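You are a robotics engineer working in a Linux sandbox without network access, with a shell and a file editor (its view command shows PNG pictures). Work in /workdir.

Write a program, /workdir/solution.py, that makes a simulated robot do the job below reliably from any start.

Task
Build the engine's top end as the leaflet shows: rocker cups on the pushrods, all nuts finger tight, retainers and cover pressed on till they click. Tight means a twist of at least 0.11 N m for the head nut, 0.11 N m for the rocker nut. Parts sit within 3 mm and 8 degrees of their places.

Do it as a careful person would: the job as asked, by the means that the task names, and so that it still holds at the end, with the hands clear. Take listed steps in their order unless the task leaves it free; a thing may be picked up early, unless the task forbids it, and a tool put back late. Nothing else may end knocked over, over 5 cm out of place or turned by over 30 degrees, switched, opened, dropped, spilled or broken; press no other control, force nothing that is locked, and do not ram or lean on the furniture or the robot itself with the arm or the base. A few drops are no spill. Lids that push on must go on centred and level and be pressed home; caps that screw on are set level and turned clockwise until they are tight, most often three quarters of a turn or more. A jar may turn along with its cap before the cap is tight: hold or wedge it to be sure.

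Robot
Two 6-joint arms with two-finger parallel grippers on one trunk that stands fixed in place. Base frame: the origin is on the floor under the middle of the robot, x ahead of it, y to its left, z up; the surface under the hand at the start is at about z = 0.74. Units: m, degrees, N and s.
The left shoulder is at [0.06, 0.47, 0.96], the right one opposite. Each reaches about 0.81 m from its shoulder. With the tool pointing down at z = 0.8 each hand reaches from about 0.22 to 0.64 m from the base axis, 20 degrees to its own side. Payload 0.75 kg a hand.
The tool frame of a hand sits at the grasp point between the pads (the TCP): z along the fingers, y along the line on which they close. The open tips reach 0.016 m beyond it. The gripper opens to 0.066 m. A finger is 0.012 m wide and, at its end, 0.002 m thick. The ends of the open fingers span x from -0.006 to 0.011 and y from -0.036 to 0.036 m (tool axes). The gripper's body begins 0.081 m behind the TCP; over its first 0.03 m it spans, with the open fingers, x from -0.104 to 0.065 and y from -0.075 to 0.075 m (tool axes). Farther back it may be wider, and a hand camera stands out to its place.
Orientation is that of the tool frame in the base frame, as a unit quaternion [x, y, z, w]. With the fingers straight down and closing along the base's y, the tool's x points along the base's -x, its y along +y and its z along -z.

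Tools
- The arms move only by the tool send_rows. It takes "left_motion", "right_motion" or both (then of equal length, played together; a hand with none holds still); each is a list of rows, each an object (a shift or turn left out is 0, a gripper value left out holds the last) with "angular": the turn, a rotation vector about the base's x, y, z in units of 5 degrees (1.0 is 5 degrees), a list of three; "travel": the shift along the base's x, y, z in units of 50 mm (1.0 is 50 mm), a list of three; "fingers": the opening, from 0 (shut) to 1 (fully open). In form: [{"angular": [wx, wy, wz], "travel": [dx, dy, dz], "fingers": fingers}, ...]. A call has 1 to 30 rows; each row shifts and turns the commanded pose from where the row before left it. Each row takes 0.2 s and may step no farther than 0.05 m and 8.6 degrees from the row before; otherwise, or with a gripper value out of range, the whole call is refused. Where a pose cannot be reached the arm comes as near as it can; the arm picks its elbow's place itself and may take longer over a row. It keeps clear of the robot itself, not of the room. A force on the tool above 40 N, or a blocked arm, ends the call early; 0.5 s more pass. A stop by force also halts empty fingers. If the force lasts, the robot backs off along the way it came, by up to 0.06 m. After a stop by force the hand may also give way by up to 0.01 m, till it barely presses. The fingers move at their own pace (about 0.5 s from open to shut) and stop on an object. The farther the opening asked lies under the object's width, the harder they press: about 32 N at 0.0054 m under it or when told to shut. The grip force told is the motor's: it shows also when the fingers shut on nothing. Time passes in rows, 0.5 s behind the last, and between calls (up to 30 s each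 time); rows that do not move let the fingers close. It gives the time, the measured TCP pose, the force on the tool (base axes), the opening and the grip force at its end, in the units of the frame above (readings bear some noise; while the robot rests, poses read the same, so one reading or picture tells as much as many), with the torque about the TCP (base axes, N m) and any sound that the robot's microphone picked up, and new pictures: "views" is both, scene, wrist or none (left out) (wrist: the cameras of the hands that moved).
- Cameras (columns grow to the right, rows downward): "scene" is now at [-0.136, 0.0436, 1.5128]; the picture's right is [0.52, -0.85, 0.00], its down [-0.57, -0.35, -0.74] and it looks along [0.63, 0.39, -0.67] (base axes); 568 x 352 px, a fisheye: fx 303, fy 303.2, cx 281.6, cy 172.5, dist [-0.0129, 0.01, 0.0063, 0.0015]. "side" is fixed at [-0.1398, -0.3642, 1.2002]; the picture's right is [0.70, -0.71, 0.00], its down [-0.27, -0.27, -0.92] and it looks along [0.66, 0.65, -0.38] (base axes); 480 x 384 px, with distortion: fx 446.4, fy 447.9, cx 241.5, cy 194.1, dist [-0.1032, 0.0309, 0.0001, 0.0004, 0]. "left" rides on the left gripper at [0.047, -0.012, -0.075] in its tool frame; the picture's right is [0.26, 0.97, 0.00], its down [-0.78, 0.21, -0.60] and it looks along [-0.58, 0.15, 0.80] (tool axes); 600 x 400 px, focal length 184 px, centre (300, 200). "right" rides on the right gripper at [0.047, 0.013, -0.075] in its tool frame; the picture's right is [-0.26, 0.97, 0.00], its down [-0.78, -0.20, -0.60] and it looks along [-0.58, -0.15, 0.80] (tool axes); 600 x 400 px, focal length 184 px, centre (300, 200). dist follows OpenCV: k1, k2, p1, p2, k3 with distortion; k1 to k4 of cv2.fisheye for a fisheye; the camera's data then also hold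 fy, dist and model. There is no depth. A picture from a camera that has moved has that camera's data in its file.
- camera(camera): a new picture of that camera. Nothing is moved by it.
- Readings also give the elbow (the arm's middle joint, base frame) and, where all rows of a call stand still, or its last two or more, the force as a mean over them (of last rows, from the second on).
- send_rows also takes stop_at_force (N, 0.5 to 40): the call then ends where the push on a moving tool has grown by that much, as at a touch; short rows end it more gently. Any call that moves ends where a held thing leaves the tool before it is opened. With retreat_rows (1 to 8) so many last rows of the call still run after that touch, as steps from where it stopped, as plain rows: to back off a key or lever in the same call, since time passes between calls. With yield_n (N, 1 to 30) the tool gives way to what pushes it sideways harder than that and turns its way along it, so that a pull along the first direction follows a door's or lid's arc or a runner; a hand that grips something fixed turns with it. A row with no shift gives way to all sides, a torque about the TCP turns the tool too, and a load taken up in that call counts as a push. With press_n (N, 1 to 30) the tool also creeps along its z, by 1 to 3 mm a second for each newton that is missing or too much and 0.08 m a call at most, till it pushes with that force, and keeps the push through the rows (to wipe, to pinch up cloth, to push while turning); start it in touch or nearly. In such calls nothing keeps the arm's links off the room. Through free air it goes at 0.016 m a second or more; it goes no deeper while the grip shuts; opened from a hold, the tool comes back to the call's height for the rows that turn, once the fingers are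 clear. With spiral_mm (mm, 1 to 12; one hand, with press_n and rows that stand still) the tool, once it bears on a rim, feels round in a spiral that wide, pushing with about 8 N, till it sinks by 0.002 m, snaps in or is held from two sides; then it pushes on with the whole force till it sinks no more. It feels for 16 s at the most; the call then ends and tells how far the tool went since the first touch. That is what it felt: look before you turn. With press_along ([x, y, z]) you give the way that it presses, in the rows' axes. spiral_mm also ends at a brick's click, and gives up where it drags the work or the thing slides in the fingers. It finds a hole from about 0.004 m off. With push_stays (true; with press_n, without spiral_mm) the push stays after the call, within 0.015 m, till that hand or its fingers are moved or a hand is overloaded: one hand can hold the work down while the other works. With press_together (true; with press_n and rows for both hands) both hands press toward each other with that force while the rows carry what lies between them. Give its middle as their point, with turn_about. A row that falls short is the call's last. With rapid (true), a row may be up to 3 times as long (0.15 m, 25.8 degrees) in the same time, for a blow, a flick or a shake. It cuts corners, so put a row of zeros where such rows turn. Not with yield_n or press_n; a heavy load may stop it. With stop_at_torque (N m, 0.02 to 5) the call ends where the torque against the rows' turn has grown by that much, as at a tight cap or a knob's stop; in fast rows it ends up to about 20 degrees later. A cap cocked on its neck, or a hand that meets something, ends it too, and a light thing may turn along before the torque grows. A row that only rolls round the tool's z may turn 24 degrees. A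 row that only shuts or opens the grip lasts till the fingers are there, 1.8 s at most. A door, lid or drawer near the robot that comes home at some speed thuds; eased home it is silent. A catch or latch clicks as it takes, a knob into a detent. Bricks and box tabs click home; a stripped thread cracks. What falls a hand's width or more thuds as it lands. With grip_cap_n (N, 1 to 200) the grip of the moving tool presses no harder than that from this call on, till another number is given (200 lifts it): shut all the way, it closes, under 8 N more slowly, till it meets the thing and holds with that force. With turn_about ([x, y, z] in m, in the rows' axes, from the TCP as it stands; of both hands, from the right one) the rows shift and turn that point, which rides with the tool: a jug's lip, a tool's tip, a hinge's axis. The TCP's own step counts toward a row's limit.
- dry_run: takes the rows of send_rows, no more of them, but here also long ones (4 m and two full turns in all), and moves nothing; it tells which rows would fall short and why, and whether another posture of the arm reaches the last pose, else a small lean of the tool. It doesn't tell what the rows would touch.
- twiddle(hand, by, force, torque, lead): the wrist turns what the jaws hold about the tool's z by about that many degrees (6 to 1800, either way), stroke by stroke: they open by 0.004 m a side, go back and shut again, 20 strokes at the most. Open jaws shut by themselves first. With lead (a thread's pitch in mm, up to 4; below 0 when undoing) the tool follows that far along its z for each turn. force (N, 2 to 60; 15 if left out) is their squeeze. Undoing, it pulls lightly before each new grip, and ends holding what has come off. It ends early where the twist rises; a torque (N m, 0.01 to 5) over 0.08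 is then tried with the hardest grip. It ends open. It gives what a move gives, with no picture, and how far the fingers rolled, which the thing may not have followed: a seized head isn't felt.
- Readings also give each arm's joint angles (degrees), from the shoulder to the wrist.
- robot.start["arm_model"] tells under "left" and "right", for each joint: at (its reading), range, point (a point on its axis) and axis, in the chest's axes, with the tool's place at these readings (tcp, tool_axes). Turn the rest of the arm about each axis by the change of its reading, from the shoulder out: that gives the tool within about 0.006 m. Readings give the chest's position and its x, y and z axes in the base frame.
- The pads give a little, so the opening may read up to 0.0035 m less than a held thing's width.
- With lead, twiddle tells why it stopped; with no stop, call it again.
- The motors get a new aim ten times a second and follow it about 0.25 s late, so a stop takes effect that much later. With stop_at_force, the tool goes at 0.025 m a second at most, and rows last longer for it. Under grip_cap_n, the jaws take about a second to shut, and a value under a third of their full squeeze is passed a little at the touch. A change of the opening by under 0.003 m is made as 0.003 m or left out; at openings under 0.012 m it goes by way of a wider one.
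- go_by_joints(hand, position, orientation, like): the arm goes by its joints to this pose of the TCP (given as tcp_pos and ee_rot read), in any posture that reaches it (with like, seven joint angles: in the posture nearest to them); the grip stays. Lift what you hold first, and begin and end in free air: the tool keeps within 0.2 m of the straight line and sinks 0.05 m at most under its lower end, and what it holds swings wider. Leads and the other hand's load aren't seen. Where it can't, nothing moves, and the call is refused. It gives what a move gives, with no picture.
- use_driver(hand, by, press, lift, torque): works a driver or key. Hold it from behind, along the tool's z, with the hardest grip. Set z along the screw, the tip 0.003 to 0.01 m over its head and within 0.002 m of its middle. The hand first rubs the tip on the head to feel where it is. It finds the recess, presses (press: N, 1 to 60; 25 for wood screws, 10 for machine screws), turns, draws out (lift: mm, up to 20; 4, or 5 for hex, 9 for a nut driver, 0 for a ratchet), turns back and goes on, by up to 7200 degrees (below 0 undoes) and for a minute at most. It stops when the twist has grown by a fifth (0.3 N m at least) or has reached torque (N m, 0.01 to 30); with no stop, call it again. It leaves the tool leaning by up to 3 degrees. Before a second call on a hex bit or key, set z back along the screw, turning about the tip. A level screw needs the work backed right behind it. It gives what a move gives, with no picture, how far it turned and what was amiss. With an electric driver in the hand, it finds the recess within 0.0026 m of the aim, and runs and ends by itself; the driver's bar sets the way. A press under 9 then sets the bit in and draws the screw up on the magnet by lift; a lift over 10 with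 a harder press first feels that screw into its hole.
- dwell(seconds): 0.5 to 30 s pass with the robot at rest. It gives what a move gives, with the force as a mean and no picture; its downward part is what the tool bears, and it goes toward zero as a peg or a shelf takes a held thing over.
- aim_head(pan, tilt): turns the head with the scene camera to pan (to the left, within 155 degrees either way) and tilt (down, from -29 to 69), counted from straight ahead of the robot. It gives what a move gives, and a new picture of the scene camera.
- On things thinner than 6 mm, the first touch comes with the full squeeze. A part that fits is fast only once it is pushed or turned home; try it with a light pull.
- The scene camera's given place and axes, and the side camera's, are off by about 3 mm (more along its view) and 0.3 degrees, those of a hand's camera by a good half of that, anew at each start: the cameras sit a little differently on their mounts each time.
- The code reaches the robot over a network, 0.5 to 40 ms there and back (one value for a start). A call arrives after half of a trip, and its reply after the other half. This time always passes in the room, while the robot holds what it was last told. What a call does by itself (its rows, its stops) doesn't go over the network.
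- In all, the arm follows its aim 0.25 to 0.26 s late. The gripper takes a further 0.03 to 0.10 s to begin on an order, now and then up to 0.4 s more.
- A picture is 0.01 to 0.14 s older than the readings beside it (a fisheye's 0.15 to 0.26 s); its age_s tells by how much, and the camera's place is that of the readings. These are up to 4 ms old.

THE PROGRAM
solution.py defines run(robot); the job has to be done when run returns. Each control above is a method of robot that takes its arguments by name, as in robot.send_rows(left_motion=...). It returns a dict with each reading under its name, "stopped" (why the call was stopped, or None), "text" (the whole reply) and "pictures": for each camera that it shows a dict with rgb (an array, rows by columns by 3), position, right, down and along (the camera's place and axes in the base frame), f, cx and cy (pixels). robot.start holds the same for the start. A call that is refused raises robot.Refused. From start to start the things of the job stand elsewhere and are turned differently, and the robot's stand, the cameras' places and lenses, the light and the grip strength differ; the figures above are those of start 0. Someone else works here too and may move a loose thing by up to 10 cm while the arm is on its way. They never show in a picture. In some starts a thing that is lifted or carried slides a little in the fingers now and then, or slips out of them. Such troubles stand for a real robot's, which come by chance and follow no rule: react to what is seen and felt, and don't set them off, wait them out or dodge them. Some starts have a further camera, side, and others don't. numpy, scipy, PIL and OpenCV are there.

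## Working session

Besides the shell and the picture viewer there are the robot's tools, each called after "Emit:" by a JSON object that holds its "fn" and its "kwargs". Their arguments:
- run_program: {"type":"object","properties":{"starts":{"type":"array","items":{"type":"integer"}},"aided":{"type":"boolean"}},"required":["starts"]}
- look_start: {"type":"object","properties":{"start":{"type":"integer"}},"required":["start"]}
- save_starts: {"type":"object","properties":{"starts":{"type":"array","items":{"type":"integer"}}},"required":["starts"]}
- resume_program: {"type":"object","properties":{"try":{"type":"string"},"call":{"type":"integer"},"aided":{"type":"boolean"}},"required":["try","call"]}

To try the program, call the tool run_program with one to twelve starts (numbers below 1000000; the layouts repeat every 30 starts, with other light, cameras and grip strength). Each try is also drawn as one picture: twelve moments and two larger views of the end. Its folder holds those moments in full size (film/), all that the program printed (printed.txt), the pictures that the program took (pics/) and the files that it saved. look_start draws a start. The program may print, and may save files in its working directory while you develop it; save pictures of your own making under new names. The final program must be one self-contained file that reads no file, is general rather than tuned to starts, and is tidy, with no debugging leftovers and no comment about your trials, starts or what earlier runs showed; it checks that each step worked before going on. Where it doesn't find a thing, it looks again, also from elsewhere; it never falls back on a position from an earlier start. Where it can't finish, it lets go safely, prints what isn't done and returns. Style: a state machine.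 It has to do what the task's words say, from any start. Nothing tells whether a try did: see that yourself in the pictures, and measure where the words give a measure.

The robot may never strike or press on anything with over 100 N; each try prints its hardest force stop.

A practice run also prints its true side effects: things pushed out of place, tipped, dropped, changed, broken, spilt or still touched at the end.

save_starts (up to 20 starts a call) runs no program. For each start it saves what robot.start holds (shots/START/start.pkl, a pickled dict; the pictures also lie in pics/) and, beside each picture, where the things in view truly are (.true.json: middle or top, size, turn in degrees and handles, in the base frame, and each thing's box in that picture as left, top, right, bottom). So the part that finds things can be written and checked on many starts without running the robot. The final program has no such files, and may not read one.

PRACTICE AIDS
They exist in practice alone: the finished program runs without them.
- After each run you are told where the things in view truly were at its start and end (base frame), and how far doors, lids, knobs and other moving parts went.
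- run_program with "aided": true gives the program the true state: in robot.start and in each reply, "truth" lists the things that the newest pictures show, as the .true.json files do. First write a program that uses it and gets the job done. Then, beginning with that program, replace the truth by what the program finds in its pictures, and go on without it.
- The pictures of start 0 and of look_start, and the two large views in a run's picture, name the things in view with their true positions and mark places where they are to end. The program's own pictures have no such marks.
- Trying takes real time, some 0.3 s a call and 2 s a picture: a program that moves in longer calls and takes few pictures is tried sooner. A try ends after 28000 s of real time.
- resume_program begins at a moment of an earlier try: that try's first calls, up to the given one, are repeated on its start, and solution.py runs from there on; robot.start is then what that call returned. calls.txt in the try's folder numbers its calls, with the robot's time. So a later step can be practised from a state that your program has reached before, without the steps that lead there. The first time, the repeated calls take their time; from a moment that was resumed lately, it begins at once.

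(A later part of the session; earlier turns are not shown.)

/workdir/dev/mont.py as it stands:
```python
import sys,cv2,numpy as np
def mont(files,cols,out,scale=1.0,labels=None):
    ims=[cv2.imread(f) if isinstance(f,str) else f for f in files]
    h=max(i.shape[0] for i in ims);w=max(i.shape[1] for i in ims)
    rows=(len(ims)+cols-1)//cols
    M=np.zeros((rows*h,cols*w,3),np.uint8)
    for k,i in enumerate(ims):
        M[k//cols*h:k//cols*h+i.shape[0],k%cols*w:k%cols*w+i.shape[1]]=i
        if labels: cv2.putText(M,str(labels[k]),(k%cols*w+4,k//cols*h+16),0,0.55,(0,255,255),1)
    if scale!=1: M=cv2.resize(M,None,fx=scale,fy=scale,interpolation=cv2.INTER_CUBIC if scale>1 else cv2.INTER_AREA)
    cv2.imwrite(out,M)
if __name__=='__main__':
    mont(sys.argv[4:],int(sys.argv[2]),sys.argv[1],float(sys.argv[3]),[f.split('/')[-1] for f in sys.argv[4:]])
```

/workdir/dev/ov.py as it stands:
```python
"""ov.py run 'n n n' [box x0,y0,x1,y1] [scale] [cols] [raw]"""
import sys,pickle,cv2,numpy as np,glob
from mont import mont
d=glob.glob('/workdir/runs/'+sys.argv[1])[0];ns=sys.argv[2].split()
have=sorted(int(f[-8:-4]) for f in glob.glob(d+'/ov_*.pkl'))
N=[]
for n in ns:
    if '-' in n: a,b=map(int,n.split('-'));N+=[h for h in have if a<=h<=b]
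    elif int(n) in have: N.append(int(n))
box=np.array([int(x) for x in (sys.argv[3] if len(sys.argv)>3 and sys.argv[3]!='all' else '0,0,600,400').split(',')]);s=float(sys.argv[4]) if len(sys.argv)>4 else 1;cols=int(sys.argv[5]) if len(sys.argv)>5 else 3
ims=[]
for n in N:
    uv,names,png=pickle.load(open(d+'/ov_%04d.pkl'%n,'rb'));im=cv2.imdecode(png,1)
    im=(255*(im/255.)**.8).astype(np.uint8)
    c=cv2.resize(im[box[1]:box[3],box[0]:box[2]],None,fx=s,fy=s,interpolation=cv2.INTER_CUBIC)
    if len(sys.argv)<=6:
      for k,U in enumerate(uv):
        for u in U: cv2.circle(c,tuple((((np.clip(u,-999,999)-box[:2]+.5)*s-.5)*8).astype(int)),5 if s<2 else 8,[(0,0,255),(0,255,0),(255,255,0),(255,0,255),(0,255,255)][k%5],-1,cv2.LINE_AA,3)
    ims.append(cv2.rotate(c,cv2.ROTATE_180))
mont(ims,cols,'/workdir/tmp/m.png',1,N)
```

Emit:
{"fn": "run_program", "kwargs": {"starts": [100,102,103,106,111]}}

```text
start 100: the program ran to its end; ended at 2098 s after 244 calls; force stops 0; side effects: none; picture: runs/079_start100/film.png
truly, at the start (base frame, m): locating dowel middle [0.576, 0.115, 0.76], turned -99.0 degrees; locating dowel middle [0.568, 0.065, 0.76], turned -99.0 degrees; copper head gasket middle [0.326, 0.508, 0.755], turned -66.0 degrees; cylinder head middle [0.514, 0.572, 0.784], turned -114.0 degrees; valve spring middle [0.517, 0.124, 0.761], turned -99.0 degrees; engine pushrod middle [0.557, -0.004, 0.805], turned -99.0 degrees; rocker arm middle [0.472, 0.02, 0.757], turned -99.0 degrees; valve spring middle [0.509, 0.075, 0.761], turned -99.0 degrees; engine pushrod middle [0.549, -0.058, 0.805], turned -99.0 degrees; rocker arm middle [0.465, -0.025, 0.757], turned -99.0 degrees; head nut middle [0.398, 0.143, 0.761], turned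 -99.0 degrees; head nut middle [0.389, 0.086, 0.761], turned -99.0 degrees; head nut middle [0.38, 0.028, 0.761], turned -99.0 degrees; head nut middle [0.371, -0.029, 0.761], turned -99.0 degrees; spring retainer middle [0.457, 0.133, 0.754], turned -99.0 degrees; rocker nut middle [0.486, -0.07, 0.757], turned -99.0 degrees
truly, at the end (base frame, m): locating dowel middle [0.576, 0.115, 0.76], turned -99.0 degrees; locating dowel middle [0.568, 0.065, 0.76], turned -99.0 degrees; copper head gasket middle [0.326, 0.508, 0.755], turned -66.0 degrees; cylinder head middle [0.514, 0.572, 0.784], turned -114.0 degrees; valve spring middle [0.517, 0.124, 0.761], turned -99.0 degrees; engine pushrod middle [0.557, -0.004, 0.805], turned -99.0 degrees; rocker arm middle [0.472, 0.02, 0.757], turned -99.0 degrees; valve spring middle [0.509, 0.075, 0.761], turned -99.0 degrees; engine pushrod middle [0.549, -0.058, 0.805], turned -99.0 degrees; rocker arm middle [0.465, -0.025, 0.757], turned -99.0 degrees; head nut middle [0.398, 0.143, 0.761], turned -99.0 degrees; head nut middle [0.389, 0.086, 0.761], turned -99.0 degrees; head nut middle [0.38, 0.028, 0.761], turned -99.0 degrees; head nut middle [0.371, -0.029, 0.761], turned -99.0 degrees; spring retainer middle [0.457, 0.133, 0.754], turned -99.0 degrees; rocker nut middle [0.486, -0.07, 0.757], turned -99.0 degrees
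ok1(0/0) ok2(/89) ok3(/90) ok1(4/0) 
110 approach tries 9 0.01/90 0.31/47 0.18/145 0.26/149 0.03/3 0.03/91 0.01/93 0.01/90 0.15/91 0.02/0 0.04/63 0.45/45 0.24/90 0.63/114 0.26/155 0.03/2 0.02/91 0.03/6 0.19/93 0.24/175 0.02/0 0.

start 102: the program ran to its end; ended at 707 s after 142 calls; force stops 1, the hardest at 43 N; side effects: none; picture: runs/079_start102/film.png
truly, at the start (base frame, m): locating dowel middle [0.493, 0.163, 0.76], turned -97.0 degrees; locating dowel middle [0.487, 0.114, 0.76], turned -97.0 degrees; copper head gasket middle [0.242, 0.54, 0.755], turned -92.0 degrees; cylinder head middle [0.431, 0.635, 0.784], turned -98.0 degrees; valve spring middle [0.433, 0.17, 0.761], turned -97.0 degrees; engine pushrod middle [0.479, 0.044, 0.805], turned -97.0 degrees; rocker arm middle [0.392, 0.064, 0.757], turned -97.0 degrees; valve spring middle [0.428, 0.121, 0.761], turned -97.0 degrees; engine pushrod middle [0.473, -0.01, 0.805], turned -97.0 degrees; rocker arm middle [0.387, 0.02, 0.757], turned -97.0 degrees; head nut middle [0.314, 0.184, 0.761], turned -97.0 degrees; head nut middle [0.307, 0.127, 0.761], turned -97.0 degrees; head nut middle [0.301, 0.069, 0.761], turned -97.0 degrees; head nut middle [0.294, 0.012, 0.761], turned -97.0 degrees; spring retainer middle [0.374, 0.177, 0.754], turned -97.0 degrees; rocker nut middle [0.41, -0.025, 0.757], turned -97.0 degrees
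truly, at the end (base frame, m): locating dowel middle [0.493, 0.163, 0.76], turned -97.0 degrees; locating dowel middle [0.487, 0.114, 0.76], turned -97.0 degrees; copper head gasket middle [0.242, 0.54, 0.755], turned -92.0 degrees; cylinder head middle [0.431, 0.635, 0.784], turned -98.0 degrees; valve spring middle [0.433, 0.17, 0.761], turned -97.0 degrees; engine pushrod middle [0.479, 0.044, 0.805], turned -97.0 degrees; rocker arm middle [0.392, 0.064, 0.757], turned -97.0 degrees; valve spring middle [0.428, 0.121, 0.761], turned -97.0 degrees; engine pushrod middle [0.473, -0.01, 0.805], turned -97.0 degrees; rocker arm middle [0.387, 0.02, 0.757], turned -97.0 degrees; head nut middle [0.314, 0.184, 0.761], turned -97.0 degrees; head nut middle [0.307, 0.127, 0.761], turned -97.0 degrees; head nut middle [0.301, 0.069, 0.761], turned -97.0 degrees; head nut middle [0.294, 0.012, 0.761], turned -97.0 degrees; spring retainer middle [0.374, 0.177, 0.754], turned -97.0 degrees; rocker nut middle [0.41, -0.025, 0.757], turned -97.0 degrees

22 carry tries 6 0.91/61 0.78/148 set [regrip: has left the fingers] 0.88/153 0.85/153 set 0.73/91 set 0.91/0
 
79 approach tries 9 0.95/89 0.81/89 [grasp: the fingers missed] 1.00/89 0.83/89 set [regrip: has left the fingers] 0.99/89 0.82/89 0.92/89 0.84/89 set 0.76/89 set 0.94/0

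start 103: the program ran to its end; ended at 1019 s after 198 calls; force stops 0; side effects: wj valve cover is still touched; picture: runs/079_start103/film.png
truly, at the start (base frame, m): locating dowel middle [0.483, 0.206, 0.76], turned -88.0 degrees; locating dowel middle [0.484, 0.156, 0.76], turned -88.0 degrees; copper head gasket middle [0.326, 0.496, 0.755], turned -74.0 degrees; cylinder head middle [0.527, 0.561, 0.784], turned -75.0 degrees; valve spring middle [0.423, 0.204, 0.761], turned -88.0 degrees; engine pushrod middle [0.487, 0.086, 0.805], turned -88.0 degrees; rocker arm middle [0.399, 0.093, 0.757], turned -88.0 degrees; valve spring middle [0.425, 0.154, 0.761], turned -88.0 degrees; engine pushrod middle [0.489, 0.031, 0.805], turned -88.0 degrees; rocker arm middle [0.4, 0.048, 0.757], turned -88.0 degrees; head nut middle [0.303, 0.199, 0.761], turned -88.0 degrees; head nut middle [0.305, 0.141, 0.761], turned -88.0 degrees; head nut middle [0.307, 0.083, 0.761], turned -88.0 degrees; head nut middle [0.309, 0.026, 0.761], turned -88.0 degrees; spring retainer middle [0.363, 0.202, 0.754], turned -88.0 degrees; rocker nut middle [0.43, 0.007, 0.757], turned -88.0 degrees
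truly, at the end (base frame, m): locating dowel middle [0.483, 0.206, 0.76], turned -88.0 degrees; locating dowel middle [0.484, 0.156, 0.76], turned -88.0 degrees; copper head gasket middle [0.326, 0.496, 0.755], turned -74.0 degrees; cylinder head middle [0.527, 0.561, 0.784], turned -76.0 degrees; valve spring middle [0.423, 0.204, 0.761], turned -88.0 degrees; engine pushrod middle [0.487, 0.086, 0.805], turned -88.0 degrees; rocker arm middle [0.399, 0.093, 0.757], turned -88.0 degrees; valve spring middle [0.425, 0.154, 0.761], turned -88.0 degrees; engine pushrod middle [0.489, 0.031, 0.805], turned -88.0 degrees; rocker arm middle [0.4, 0.048, 0.757], turned -88.0 degrees; head nut middle [0.303, 0.199, 0.761], turned -88.0 degrees; head nut middle [0.305, 0.141, 0.761], turned -88.0 degrees; head nut middle [0.307, 0.083, 0.761], turned -88.0 degrees; head nut middle [0.309, 0.026, 0.761], turned -88.0 degrees; spring retainer middle [0.363, 0.202, 0.754], turned -88.0 degrees; rocker nut middle [0.43, 0.007, 0.757], turned -88.0 degrees
ok1(2/0) 
32 carry tries 7 0.84/178 0.89/179 set [regrip: the arm's way is barred] set 1.00/63 0.83/154 0.79/153 set 0.75/91 set 0.95/0
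 ok2(/91) ok1(7/0) ok2(/61) 
161 carry tries 5 0.94/91 0.83/91 set 0.93/0 [lift: has left the fingers] 0.99/0 0.97/0 0.87/90 0.95/0

start 106: the program ran to its end; ended at 1590 s after 335 calls; force stops 0; side effects: none; picture: runs/079_start106/film.png
truly, at the start (base frame, m): locating dowel middle [0.559, 0.13, 0.76], turned -105.0 degrees; locating dowel middle [0.546, 0.082, 0.76], turned -105.0 degrees; copper head gasket middle [0.305, 0.578, 0.755], turned -102.0 degrees; cylinder head middle [0.511, 0.569, 0.784], turned -99.0 degrees; valve spring middle [0.501, 0.145, 0.761], turned -105.0 degrees; engine pushrod middle [0.529, 0.014, 0.805], turned -105.0 degrees; rocker arm middle [0.446, 0.046, 0.757], turned -105.0 degrees; valve spring middle [0.488, 0.097, 0.761], turned -105.0 degrees; engine pushrod middle [0.515, -0.039, 0.805], turned -105.0 degrees; rocker arm middle [0.435, 0.002, 0.757], turned -105.0 degrees; head nut middle [0.385, 0.175, 0.761], turned -105.0 degrees; head nut middle [0.37, 0.119, 0.761], turned -105.0 degrees; head nut middle [0.355, 0.063, 0.761], turned -105.0 degrees; head nut middle [0.341, 0.007, 0.761], turned -105.0 degrees; spring retainer middle [0.443, 0.16, 0.754], turned -105.0 degrees; rocker nut middle [0.451, -0.046, 0.757], turned -105.0 degrees
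truly, at the end (base frame, m): locating dowel middle [0.559, 0.13, 0.76], turned -105.0 degrees; locating dowel middle [0.546, 0.082, 0.76], turned -105.0 degrees; copper head gasket middle [0.293, 0.578, 0.755], turned -110.0 degrees; cylinder head middle [0.511, 0.569, 0.784], turned -99.0 degrees; valve spring middle [0.501, 0.145, 0.761], turned -105.0 degrees; engine pushrod middle [0.529, 0.014, 0.805], turned -105.0 degrees; rocker arm middle [0.446, 0.046, 0.757], turned -105.0 degrees; valve spring middle [0.488, 0.097, 0.761], turned -105.0 degrees; engine pushrod middle [0.515, -0.039, 0.805], turned -105.0 degrees; rocker arm middle [0.435, 0.002, 0.757], turned -105.0 degrees; head nut middle [0.385, 0.175, 0.761], turned -105.0 degrees; head nut middle [0.37, 0.119, 0.761], turned -105.0 degrees; head nut middle [0.355, 0.063, 0.761], turned -105.0 degrees; head nut middle [0.341, 0.007, 0.761], turned -105.0 degrees; spring retainer middle [0.443, 0.16, 0.754], turned -105.0 degrees; rocker nut middle [0.451, -0.046, 0.757], turned -105.0 degrees
ok2(/91) 
46 carry tries 5 0.56/144 0.51/89 0.93/147 0.86/148 set 0.73/89 set 0.93/89 set 0.93/0
 ok3(/89) ok3(/90) 
194 carry tries 7 0.02/88 0.02/90 0.35/73 0.43/152 0.03/87 0.03/0 0.01/89 0.08/91 0.99/153 0.90/153 set - 0.03/4 0.02/90 0.18/148 0.02/90 0.03/91 0.01/89 0.22/33 0.71/148 0.80/148 set 0.68
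 
273 recover tries 9 0.83/84 0.86/89 [grasp: the fingers missed] 1.03/89 0.88/89 [grasp: the fingers missed] [grasp: the fingers missed] [grasp: the fingers missed] [grasp: the fingers missed

start 111: the program ran to its end; ended at 801 s after 161 calls; force stops 0; side effects: wj valve cover is still touched; picture: runs/079_start111/film.png
truly, at the start (base frame, m): locating dowel middle [0.5, 0.175, 0.76], turned -92.0 degrees; locating dowel middle [0.498, 0.125, 0.76], turned -92.0 degrees; copper head gasket middle [0.319, 0.517, 0.755], turned -104.0 degrees; cylinder head middle [0.471, 0.555, 0.784], turned -90.0 degrees; valve spring middle [0.44, 0.177, 0.761], turned -92.0 degrees; engine pushrod middle [0.495, 0.055, 0.805], turned -92.0 degrees; rocker arm middle [0.408, 0.068, 0.757], turned -92.0 degrees; valve spring middle [0.438, 0.127, 0.761], turned -92.0 degrees; engine pushrod middle [0.493, 0.0, 0.805], turned -92.0 degrees; rocker arm middle [0.406, 0.023, 0.757], turned -92.0 degrees; head nut middle [0.32, 0.182, 0.761], turned -92.0 degrees; head nut middle [0.318, 0.124, 0.761], turned -92.0 degrees; head nut middle [0.316, 0.066, 0.761], turned -92.0 degrees; head nut middle [0.314, 0.008, 0.761], turned -92.0 degrees; spring retainer middle [0.38, 0.179, 0.754], turned -92.0 degrees; rocker nut middle [0.433, -0.02, 0.757], turned -92.0 degrees
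truly, at the end (base frame, m): locating dowel middle [0.5, 0.175, 0.76], turned -92.0 degrees; locating dowel middle [0.498, 0.125, 0.76], turned -92.0 degrees; copper head gasket middle [0.319, 0.517, 0.755], turned -104.0 degrees; cylinder head middle [0.471, 0.555, 0.784], turned -90.0 degrees; valve spring middle [0.44, 0.177, 0.761], turned -92.0 degrees; engine pushrod middle [0.495, 0.055, 0.805], turned -92.0 degrees; rocker arm middle [0.408, 0.068, 0.757], turned -92.0 degrees; valve spring middle [0.438, 0.127, 0.761], turned -92.0 degrees; engine pushrod middle [0.493, 0.0, 0.805], turned -92.0 degrees; rocker arm middle [0.406, 0.023, 0.757], turned -92.0 degrees; head nut middle [0.32, 0.182, 0.761], turned -92.0 degrees; head nut middle [0.318, 0.124, 0.761], turned -92.0 degrees; head nut middle [0.316, 0.066, 0.761], turned -92.0 degrees; head nut middle [0.314, 0.008, 0.761], turned -92.0 degrees; spring retainer middle [0.38, 0.179, 0.754], turned -92.0 degrees; rocker nut middle [0.433, -0.02, 0.757], turned -92.0 degrees
ok2(4/0) ok1(4/0) ok1(4/0) ok3(148) ok1(6/0) ok3(/89)
```

```bash
cd /workdir && awk '/^== 273 recover/,0' runs/079_start106/log.txt | grep -E "Grip|!!|spot|>>|fingers  F.* [0-9][0-9]N|found" | cut -c1-130 | head -14; awk '/^== 110 recover/,0' runs/079_start100/log.txt | grep -E "Grip|!!|found 0.[3-9]" | cut -c1-130 | head -8;  grep -B7 "regrip: the cover has left" runs/079_start102/log.txt | cut -c1-170; cd dev; python3 ov.py 079_start106 '278-283' all 0.6 3; cp /workdir/tmp/m.png /workdir/tmp/m1.png;  python3 ov.py 079_start100 '114-119' all 0.6 3 raw; python3 -c "
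import cv2,numpy as np
a,b=cv2.imread('/workdir/tmp/m1.png'),cv2.imread('/workdir/tmp/m.png');cv2.imwrite('/workdir/tmp/m.png',np.r_[a[:480],b[:240]])"
```

```text
    found 0.83 [418.6 724.8 778.6] [  98.3   33.9 -106.3] lean 85 15s
    found 0.86 [420.4 725.1 778.3] [ 32.  -85.   32.3] lean 89 24s
    SideGrip yaw 180 tilt 48 rake 0 [ -29.    5.  151. -155.   26.  169.] [422.7 728.6 779.4] [ 104.6   38.6 -103.2]
!! grasp: the fingers missed the cover
    SideGrip yaw 0 tilt -32 rake 0 [ -32.    3.  141.  -47.    7. -122.] [422.9 728.9 779.7] [ 31.7 -86.8  31.4]
    found 1.03 [378.  696.  780.3] [-105.7  -36.3 -106.5] lean 90 15s
    found 0.88 [378.  696.  780.3] [-105.7  -36.5 -106.7] lean 90 30s
    SideGrip yaw 0 tilt -28 rake 0 [-36.  55.  47.   2. 108.   2.] [378.4 696.4 778.6] [-29.   86.3  29.2]
!! grasp: the fingers missed the cover
    SideGrip yaw 0 tilt -28 rake 0 [-36.  56.  46.   3. 108.   3.] [378.5 696.4 778.8] [-105.7  -35.4 -106.1]
!! grasp: the fingers missed the cover
    SideGrip yaw 0 tilt -28 rake 0 [-36.  56.  46.   3. 108.   3.] [378.5 696.5 779. ] [-105.7  -35.4 -106.1]
!! grasp: the fingers missed the cover
    SideGrip yaw 0 tilt -24 rake 0 [-30.  55.  49. -13. 105.  14.] [378.6 696.4 778.9] [-105.7  -35.6 -106.1]
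    found 0.31 [278.7 536.2 767.6] [-70.1  -2.4 161. ] lean 47 9s
    Grip yaw -24 tilt 0 rake 0 [ -2.  10. 114.  -2.  56. -24.] [418.  486.3 740. ] [  -0.    -0.  -108.7]
    found 0.45 [279.  492.2 766.3] [  68.9   -1.8 -164.5] lean 45 16s
    found 0.63 [253.5 502.8 803.6] [  2.9 114.    0.9] lean 114 15s
    Grip yaw -24 tilt 0 rake 0 [ -2.  10. 114.  -2.  56. -24.] [417.8 485.6 740. ] [  -0.    -0.  -108.7]
    found 0.58 [221.8 499.3 813.8] [165.8  -0.9  69.4] lean 135 17s
    found 0.30 [295.9 494.8 783.8] [  68.6   -2.3 -163.9] lean 45 22s
    found 0.65 [253.4 500.7 803.2] [ -1.3 114.1  -1.8] lean 114 15s
  30 t129 line err [-0.6  0.8 -0.1] [-0.1  0.   0.6] F[-4 -3 -1] gap 19.8/0N cover:0.72  
  31 t130 fingers  F[-1 -1  2] gap 3.6/33N   
== 31 lift cover left 1 tries 1 cpu 42
  32 t133 line err [-2.   0.3 -4.9] [0.  0.4 0.1] F[ 1  0 -2] gap 3.6/33N cover:0.73 held [  8.3 -42.8   2.9] 140 
== 32 regrip cover left 1 tries 1 cpu 43
    spot tool lean 50 part lean 90 settles [486.5 755.8 784. ] [-110.4   29.1  110.1] 2s
    >> 33 stopped in row 6 (left hand): the held thing left the tool; the commanded pose is now the measured one
!! regrip: the cover has left the fingers
--
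  102 t479 fingers  F[2 3 0] gap 27.1/33N   
== 102 lift cover left 1 tries 3 cpu 102
    SLIP [3.9 0.1 1. ] [ 0.1 -0.1  0.3] [3.9 0.5 1.1]
  103 t482 line err [ 0.4 -1.2 -3. ] [-0.4 -0.4 -0.5] F[ 0 -1 -4] gap 27.1/33N cover:0.87 held [84.5  0.4 39.6] 71 
== 103 regrip cover left 1 tries 3 cpu 103
    spot tool lean 58 part lean 13 settles [520. 770. 740.] [  -0.   -0. -150.] 1s
    >> 104 stopped in row 6 (left hand): the held thing left the tool; the commanded pose is now the measured one
!! regrip: the cover has left the fingers
```

View /workdir/tmp/m.png

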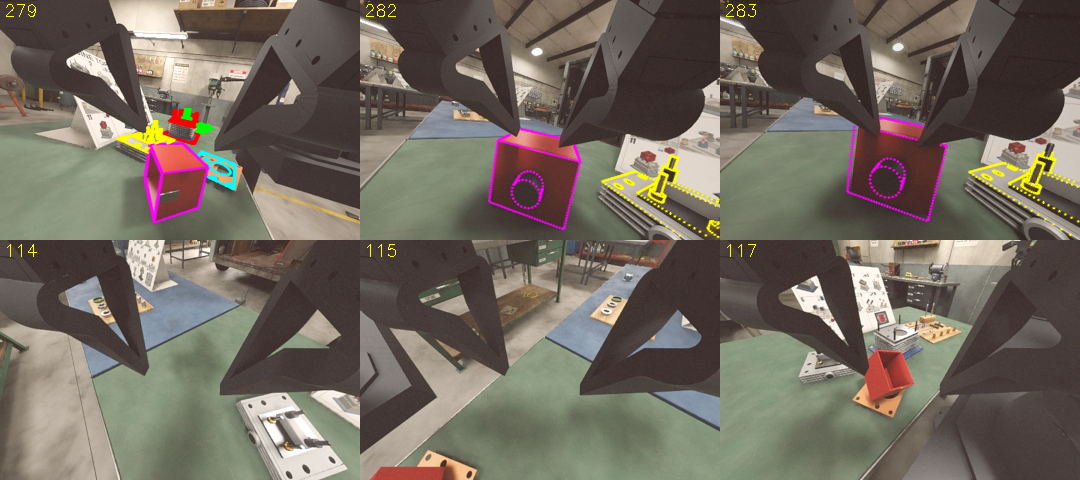

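```bash
cd /workdir; ls; ls src dev tmp | head -150; cat solution.py | head -20
```

```text
dev
pics
runs
shots
solution.py
src
start0
tmp
dev:
__pycache__
ba1.py
ba2.py
ba3.py
build.py
chk.py
crop.py
draw.py
ed.py
ex.py
fin.py
g.py
h.py
kin.py
lg.py
lint.py
mont.py
moved.py
nog.py
ov.py
par.py
plot.py
rec.py
rodfeed.py
rodstat.py
seg.sh
st.py
stub.sh
t1.py
t10.py
t11.py
t12.py
t13.py
t14.py
t15.py
t16.py
t17.py
t18.py
t19.py
t2.py
t20.py
t21.py
t22.py
t23.py
t24.py
t25.py
t26.py
t27.py
t28.py
t29.py
t3.py
t30.py
t31.py
t32.py
t33.py
t4.py
t5.py
t6.py
t7.py
t8.py
t9.py
tr.py
tw.py
v.py
warn.py
x1.py
x10.py
x11.py
x12.py
x13.py
x14.py
x15.py
x16.py
x17.py
x18.py
x19.py
x2.py
x20.py
x21.py
x22.py
x23.py
x24.py
x25.py
x26.py
x27.py
x28.py
x29.py
x3.py
x4.py
x5.py
x6.py
x7.py
x8.py
x9.py

src:
a_math.py
b_shape.py
c_parts.py
d_vision.py
e_arm.py
f_world.py
g_find.py
h_hand.py
i_survey.py
j_plan.py
k_work.py

tmp:
A.npy
all.py
arg
end072.png
geo.py
l.txt
lay.pkl
m.png
m1.png
p1.pkl
p2.pkl
r_1.png
r_2.png
r_33.png
r_34.png
r_6.png
r_9.png
rods.pkl
solution_v2.py
solution_v3.py
src_057
src_bak1
src_before_drop
src_v2
src_v3
import sys
sys.path.insert(0,'/workdir/dev')
from x29 import run
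```

```bash
cd /workdir; ls runs | tail -12; awk '/== 273 recover/{f=1} f' runs/079_start106/log.txt | head -120 | cut -c1-220
```

```text
078_start102
078_start103
078_start106
078_start109
078_start111
078_start112
078_start116
079_start100
079_start102
079_start103
079_start106
079_start111
== 273 recover cover left 1 tries 0 cpu 0
  275 t1353 fingers  F[ 0 -1  0] gap 44.3/0N   
  276 t1356 line err [ 0.8 -1.5 -0. ] [ 0.2  0.8 -0.5] F[ 0  0 -2] gap 44.3/0N block:0.70 tray:0.54 gasket:0.09 cover:0.07 head:0.70  
== 276 search cover left 1 tries 0 cpu 0
  277 t1360 travel err [ 0.1 -0.4 -0.4] [-0.3  0.3 -0.2] F[4 3 0] gap 66.0/0N cover:0.04 head:0.67  
    found 0.83 [418.6 724.8 778.6] [  98.3   33.9 -106.3] lean 85 15s
  279 t1382 travel err [-1.1 -0.4  1.5] [-0.3  0.5  0.1] F[-3 -5  0] gap 66.0/0N block:0.46 tray:0.34 gasket:0.21 cover:0.69 head:0.53  
    found 0.86 [420.4 725.1 778.3] [ 32.  -85.   32.3] lean 89 24s
== 279 approach cover left 1 tries 1 cpu 41
  282 t1422 travel err [-2.1 -0.  -0.8] [0.1 0.2 0.2] F[1 1 1] gap 39.0/0N cover:0.58 head:0.48  
    SideGrip yaw 180 tilt 48 rake 0 [ -29.    5.  151. -155.   26.  169.] [422.7 728.6 779.4] [ 104.6   38.6 -103.2]
== 282 grasp cover left 1 tries 1 cpu 41
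  283 t1424 line err [4.4 2.1 7. ] [-0.9  1.9  1.6] F[-6 -4 11] gap 38.9/0N cover:0.34 head:0.56  
  284 t1428 line err [ 2.2 -0.1  1. ] [-3.3  6.3  1.6] F[-4  0  1] gap 39.0/0N gasket:0.05 cover:0.30 head:0.47  
  285 t1429 line err [-0.1 -0.5 -1.2] [-3.6  6.5  2.1] F[1 0 1] gap 39.0/0N gasket:0.04 cover:0.19  
  286 t1430 fingers  F[0 2 2] gap 0.0/25N   
!! grasp: the fingers missed the cover
== 286 recover cover left 1 tries 2 cpu 42
  288 t1432 fingers  F[-1  0 -1] gap 44.3/0N   
  289 t1435 line err [0.8 0.5 1.5] [-0.  -0.2  0.3] F[ 1 -1 -2] gap 44.3/0N cover:0.03 head:0.55  
== 289 approach cover left 1 tries 2 cpu 42
  291 t1447 travel err [ 0.1 -0.4  0.6] [-0.1 -0.3 -0.1] F[0 0 1] gap 39.3/0N gasket:0.10 cover:0.12 head:0.65  
    SideGrip yaw 0 tilt -32 rake 0 [ -32.    3.  141.  -47.    7. -122.] [422.9 728.9 779.7] [ 31.7 -86.8  31.4]
== 291 search cover left 1 tries 2 cpu 43
  293 t1456 travel err [ 0.  -0.   1.2] [ 0.1 -0.1  0.1] F[-2 -2 -1] gap 66.0/0N cover:0.03 head:0.69  
    found 1.03 [378.  696.  780.3] [-105.7  -36.3 -106.5] lean 90 15s
  294 t1477 travel err [-0.2  0.4  0.7] [0.  0.1 0.2] F[1 3 0] gap 66.0/0N block:0.72 gasket:0.02 cover:0.64 head:0.58  
    found 0.88 [378.  696.  780.3] [-105.7  -36.5 -106.7] lean 90 30s
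== 294 approach cover left 1 tries 3 cpu 89
  295 t1512 travel err [-1.1  0.1 -1. ] [ 0.2  0.2 -0.5] F[1 1 2] gap 39.0/0N cover:0.73 head:0.62  
    SideGrip yaw 0 tilt -28 rake 0 [-36.  55.  47.   2. 108.   2.] [378.4 696.4 778.6] [-29.   86.3  29.2]
== 295 grasp cover left 1 tries 3 cpu 89
  296 t1514 line err [-1.  -0.7  0.3] [ 0.1  0.  -1. ] F[2 1 0] gap 39.0/0N cover:0.67 head:0.51  
  297 t1517 line err [ 0.2 -0.8 -0.2] [-0.1  0.2 -1.1] F[-5 -4  1] gap 39.0/0N cover:0.59 head:0.85  
  298 t1518 fingers  F[-3 -2  1] gap 0.0/26N   
!! grasp: the fingers missed the cover
== 298 recover cover left 1 tries 4 cpu 89
  300 t1520 fingers  F[ 3  2 -1] gap 44.1/0N   
  301 t1523 line err [0.2 0.8 0.2] [0.1 0.1 0.3] F[ 1  2 -1] gap 44.1/0N cover:0.71 head:0.64  
== 301 approach cover left 1 tries 4 cpu 90
  302 t1525 travel err [-0.6 -0.7 -2.3] [-0.3  0.2  0.2] F[1 0 1] gap 39.0/0N cover:0.72 head:0.60  
    SideGrip yaw 0 tilt -28 rake 0 [-36.  56.  46.   3. 108.   3.] [378.5 696.4 778.8] [-105.7  -35.4 -106.1]
== 302 grasp cover left 1 tries 4 cpu 90
  303 t1527 line err [-0.4  1.2 -0.2] [-0.3  0.3  0.3] F[1 0 0] gap 39.0/0N cover:0.66 head:0.50  
  304 t1530 line err [-1.6 -0.1 -0.7] [-0.5  0.3  0.2] F[-2 -1  2] gap 39.0/0N cover:0.59 head:0.83  
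  305 t1531 line err [1.3 2.  3.4] [-0.1 -0.   0.2] F[-2 -1  1] gap 39.0/0N cover:0.58 head:0.84  
  306 t1532 line err [-0.1  0.1 -0.5] [-0.2  0.1  0.1] F[ 6  4 -1] gap 39.0/0N cover:0.59 head:0.83  
  307 t1533 fingers  F[ 7  5 -1] gap 0.0/25N   
!! grasp: the fingers missed the cover
== 307 recover cover left 1 tries 5 cpu 91
  309 t1535 fingers  F[-3 -2 -1] gap 43.7/0N   
  310 t1539 line err [-0.4  0.3 -0.1] [0.1 0.2 0.2] F[-1 -1 -2] gap 43.7/0N cover:0.67 head:0.63  
== 310 approach cover left 1 tries 5 cpu 91
  311 t1540 travel err [-1.7 -2.4 -0. ] [-0.3  0.6 -0. ] F[-4 -2  1] gap 38.7/0N cover:0.71 head:0.60  
    SideGrip yaw 0 tilt -28 rake 0 [-36.  56.  46.   3. 108.   3.] [378.5 696.5 779. ] [-105.7  -35.4 -106.1]
== 311 grasp cover left 1 tries 5 cpu 91
  312 t1542 line err [-0.4 -1.2  7.9] [-0.   0.4 -0. ] F[-4 -3 11] gap 38.7/0N cover:0.69 head:0.50  
  313 t1545 line err [0.3 0.  0.3] [ 0.3  0.1 -0.1] F[1 1 1] gap 38.7/0N cover:0.58 head:0.85  
  314 t1546 fingers  F[1 1 1] gap 0.0/26N   
!! grasp: the fingers missed the cover
== 314 recover cover left 1 tries 6 cpu 91
  316 t1548 fingers  F[ 0  0 -1] gap 44.3/0N   
  317 t1552 line err [-0.5  0.7 -0.6] [-0.1  0.4  0.3] F[-1  0 -1] gap 44.3/0N cover:0.69 head:0.61  
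== 317 approach cover left 1 tries 6 cpu 92
  318 t1555 travel err [ 2.   0.4 -0.5] [-0.  -0.2  0.1] F[1 1 2] gap 33.3/0N cover:0.68 head:0.76  
    SideGrip yaw 0 tilt -24 rake 0 [-30.  55.  49. -13. 105.  14.] [378.6 696.4 778.9] [-105.7  -35.6 -106.1]
== 318 grasp cover left 1 tries 6 cpu 92
  319 t1557 line err [0.5 0.3 0.2] [ 0.2 -0.   0.2] F[1 0 1] gap 33.3/0N cover:0.68  
  320 t1560 line err [-0.8 -0.3  0.8] [-0.3  0.1 -0.7] F[1 1 1] gap 33.3/0N cover:0.75  
  321 t1561 fingers  F[ 1 -1  1] gap 0.0/24N   
!! grasp: the fingers missed the cover
== 321 recover cover left 1 tries 7 cpu 92
  323 t1562 fingers  F[ 0 -1 -1] gap 44.0/0N   
  324 t1566 line err [-0.8 -0.5 -0.9] [-0.2 -0.1  0.2] F[-1  0 -2] gap 44.0/0N cover:0.75 head:0.74  
== 324 approach cover left 1 tries 7 cpu 93
  325 t1570 travel err [-0.5  1.9 -0.6] [ 0.1  0.2 -0.1] F[1 1 1] gap 33.0/0N cover:0.51 head:0.65  
    SideGrip yaw 0 tilt -24 rake 0 [-43.  54.  51.  18. 104.  -8.] [378.6 696.3 779. ] [-105.7  -35.6 -106.1]
== 325 grasp cover left 1 tries 7 cpu 93
  326 t1572 line err [ 0.8 -0.7 -0.2] [ 0.2  0.2 -0. ] F[1 1 1] gap 33.0/0N cover:0.49 head:0.65  
  327 t1575 line err [ 0.1 -1.6  0.6] [ 0.1  0.1 -0. ] F[1 1 1] gap 33.0/0N cover:0.41 head:0.56  
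  328 t1576 fingers  F[1 1 1] gap 0.0/25N   
!! grasp: the fingers missed the cover
== 328 recover cover left 1 tries 8 cpu 93
  330 t1578 fingers  F[3 2 0] gap 43.9/0N   
  331 t1581 line err [-1.3  0.1 -0.4] [0.3 0.2 0. ] F[-1  0 -2] gap 43.9/0N cover:0.67 head:0.65  
== 331 approach cover left 1 tries 8 cpu 94
  332 t1584 travel err [-0.1 -0.6 -1.2] [ 0.2  0.3 -0.2] F[ 0 -1  1] gap 38.9/0N cover:0.59 head:0.58  
    SideGrip yaw 0 tilt -28 rake 0 [-36.  56.  46.   2. 108.   3.] [378.5 696.2 779. ] [-105.8  -35.7 -106.1]
== 332 grasp cover left 1 tries 8 cpu 94
  333 t1586 line err [ 0.1 -0.5 -1.8] [ 0.1  0.5 -0.3] F[-2 -1  1] gap 38.9/0N cover:0.60 head:0.52  
  334 t1589 line err [-0.8  1.2  0.1] [0.1 0.1 0.1] F[-1 -2  2] gap 38.9/0N cover:0.56 head:0.60  
  335 t1590 fingers  F[2 2 0] gap 0.0/26N   
!! grasp: the fingers missed the cover
```

```bash
cd /workdir; ls runs/079_start106 runs/079_start106/pics | head -40; ls runs/079_start106/pics | wc -l; ls runs/079_start106/pics | grep -E '^(29[5-8]|30[2-7])' ; cat dev/x29.py; cat dev/mont.py; cat dev/ov.py | head -60
```

```text
runs/079_start106:
calls.pkl
calls.txt
ck_0011_47.00.pkl
ck_0017_61.60.pkl
ck_0020_68.50.pkl
ck_0023_72.90.pkl
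ck_0025_100.70.pkl
ck_0031_146.60.pkl
ck_0038_171.10.pkl
ck_0043_200.10.pkl
ck_0046_206.60.pkl
ck_0049_211.20.pkl
ck_0051_222.20.pkl
ck_0052_241.60.pkl
ck_0054_257.90.pkl
ck_0062_300.00.pkl
ck_0069_328.40.pkl
ck_0076_371.10.pkl
ck_0085_401.30.pkl
ck_0091_429.60.pkl
ck_0100_455.60.pkl
ck_0105_482.90.pkl
ck_0108_490.60.pkl
ck_0111_495.20.pkl
ck_0113_521.10.pkl
ck_0121_568.20.pkl
ck_0129_596.00.pkl
ck_0136_637.70.pkl
ck_0143_665.90.pkl
ck_0148_689.70.pkl
ck_0152_701.20.pkl
ck_0155_705.50.pkl
ck_0157_731.30.pkl
ck_0164_776.80.pkl
ck_0171_796.80.pkl
ck_0179_827.40.pkl
ck_0186_850.00.pkl
ck_0191_876.90.pkl
ck_0194_884.90.pkl
444
296_left.json
296_left.png
297_left.json
297_left.png
298_left.json
298_left.png
304_scene.json
304_scene.png
307_left.json
307_left.png
"""the cover (or head) is let fall, tilted at random, on the way up"""
from h import *
import h
def run(robot):
    QUIET[0]=True;mode,count=open('/workdir/tmp/arg').read().split()
    n=int(os.getcwd().split('start')[-1]);rng=np.random.default_rng(n+int(count))
    b=begin(robot)
    if b.job is None: go(b,lambda b:b.job and b.job.kind is DOWEL)
    if mode=='cover':
        b.jobs=b.jobs[-1:];b.state='next';w=b.world;b.jobs[0].base=b.block
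    else: b.jobs=b.jobs[3:4];b.state='next'
    go(b,lambda b:b.state in('carry','finish','report'))
    j=b.job;w=b.world;out=[];home=j.home.copy()
    for k in range(int(count)):
        if b.state!='carry': break
        j.yaw=0.0;q=b.seat()
        if mode=='cover':
            p=flat(rng.uniform(360,470),rng.uniform(690,730),TABLE+rng.uniform(60,130),rng.uniform(-2.2,-1));a=rng.uniform(0,7)
            p=p@frame(axes=spin(np.array([np.cos(a),np.sin(a),0])*rng.uniform(25,45)*DEG))
            if w.solve(p@inverse(j.thing.pose)) is None: p=flat(*p[:3,3],heading(p))
        else:
            s=rng.uniform(0,.45);p=flat(*(home[:2,3]*(1-s)+q[:2,3]*s)*(.95,1),TABLE+rng.uniform(110,150) if s>.15 else TABLE+rng.uniform(30,150),heading(q))
            p[2,3]=max(p[2,3],Room(w).floor(carry(p,disc(100,0))).max()+20)
        try: b.hand.travel(p@inverse(j.thing.pose))
        except Trouble as e: out.append('(%s)'%str(e)[-12:])
        b.arm.fingers(min(66,b.arm.gap+9),False);b.arm.fingers(0,False);b.hand.note(False)
        log('FORCED',pose6(p));n0=b.robot.n;NOTES.clear();j.tries=0;b.state='recover'
        go(b,lambda b:b.state in('carry','finish','report') or j not in b.jobs or j.tries>8)
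        if b.state=='carry' and j.tries<4: out.append('ok%d(%s)'%(j.tries,NOTES[1][-3:] if len(NOTES)>1 else ''))
        else: out.append('\n%d %s tries %d %s\n'%(n0,b.state,j.tries,' '.join(NOTES).replace('approach: there is ','').replace(' the cover','')[:170]))
    print(' '.join(out))
import sys,cv2,numpy as np
def mont(files,cols,out,scale=1.0,labels=None):
    ims=[cv2.imread(f) if isinstance(f,str) else f for f in files]
    h=max(i.shape[0] for i in ims);w=max(i.shape[1] for i in ims)
    rows=(len(ims)+cols-1)//cols
    M=np.zeros((rows*h,cols*w,3),np.uint8)
    for k,i in enumerate(ims):
        M[k//cols*h:k//cols*h+i.shape[0],k%cols*w:k%cols*w+i.shape[1]]=i
        if labels: cv2.putText(M,str(labels[k]),(k%cols*w+4,k//cols*h+16),0,0.55,(0,255,255),1)
    if scale!=1: M=cv2.resize(M,None,fx=scale,fy=scale,interpolation=cv2.INTER_CUBIC if scale>1 else cv2.INTER_AREA)
    cv2.imwrite(out,M)
if __name__=='__main__':
    mont(sys.argv[4:],int(sys.argv[2]),sys.argv[1],float(sys.argv[3]),[f.split('/')[-1] for f in sys.argv[4:]])
"""ov.py run 'n n n' [box x0,y0,x1,y1] [scale] [cols] [raw]"""
import sys,pickle,cv2,numpy as np,glob
from mont import mont
d=glob.glob('/workdir/runs/'+sys.argv[1])[0];ns=sys.argv[2].split()
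have=sorted(int(f[-8:-4]) for f in glob.glob(d+'/ov_*.pkl'))
N=[]
for n in ns:
    if '-' in n: a,b=map(int,n.split('-'));N+=[h for h in have if a<=h<=b]
    elif int(n) in have: N.append(int(n))
box=np.array([int(x) for x in (sys.argv[3] if len(sys.argv)>3 and sys.argv[3]!='all' else '0,0,600,400').split(',')]);s=float(sys.argv[4]) if len(sys.argv)>4 else 1;cols=int(sys.argv[5]) if len(sys.argv)>5 else 3
ims=[]
for n in N:
    uv,names,png=pickle.load(open(d+'/ov_%04d.pkl'%n,'rb'));im=cv2.imdecode(png,1)
    im=(255*(im/255.)**.8).astype(np.uint8)
    c=cv2.resize(im[box[1]:box[3],box[0]:box[2]],None,fx=s,fy=s,interpolation=cv2.INTER_CUBIC)
    if len(sys.argv)<=6:
      for k,U in enumerate(uv):
        for u in U: cv2.circle(c,tuple((((np.clip(u,-999,999)-box[:2]+.5)*s-.5)*8).astype(int)),5 if s<2 else 8,[(0,0,255),(0,255,0),(255,255,0),(255,0,255),(0,255,255)][k%5],-1,cv2.LINE_AA,3)
    ims.append(cv2.rotate(c,cv2.ROTATE_180))
mont(ims,cols,'/workdir/tmp/m.png',1,N)
```

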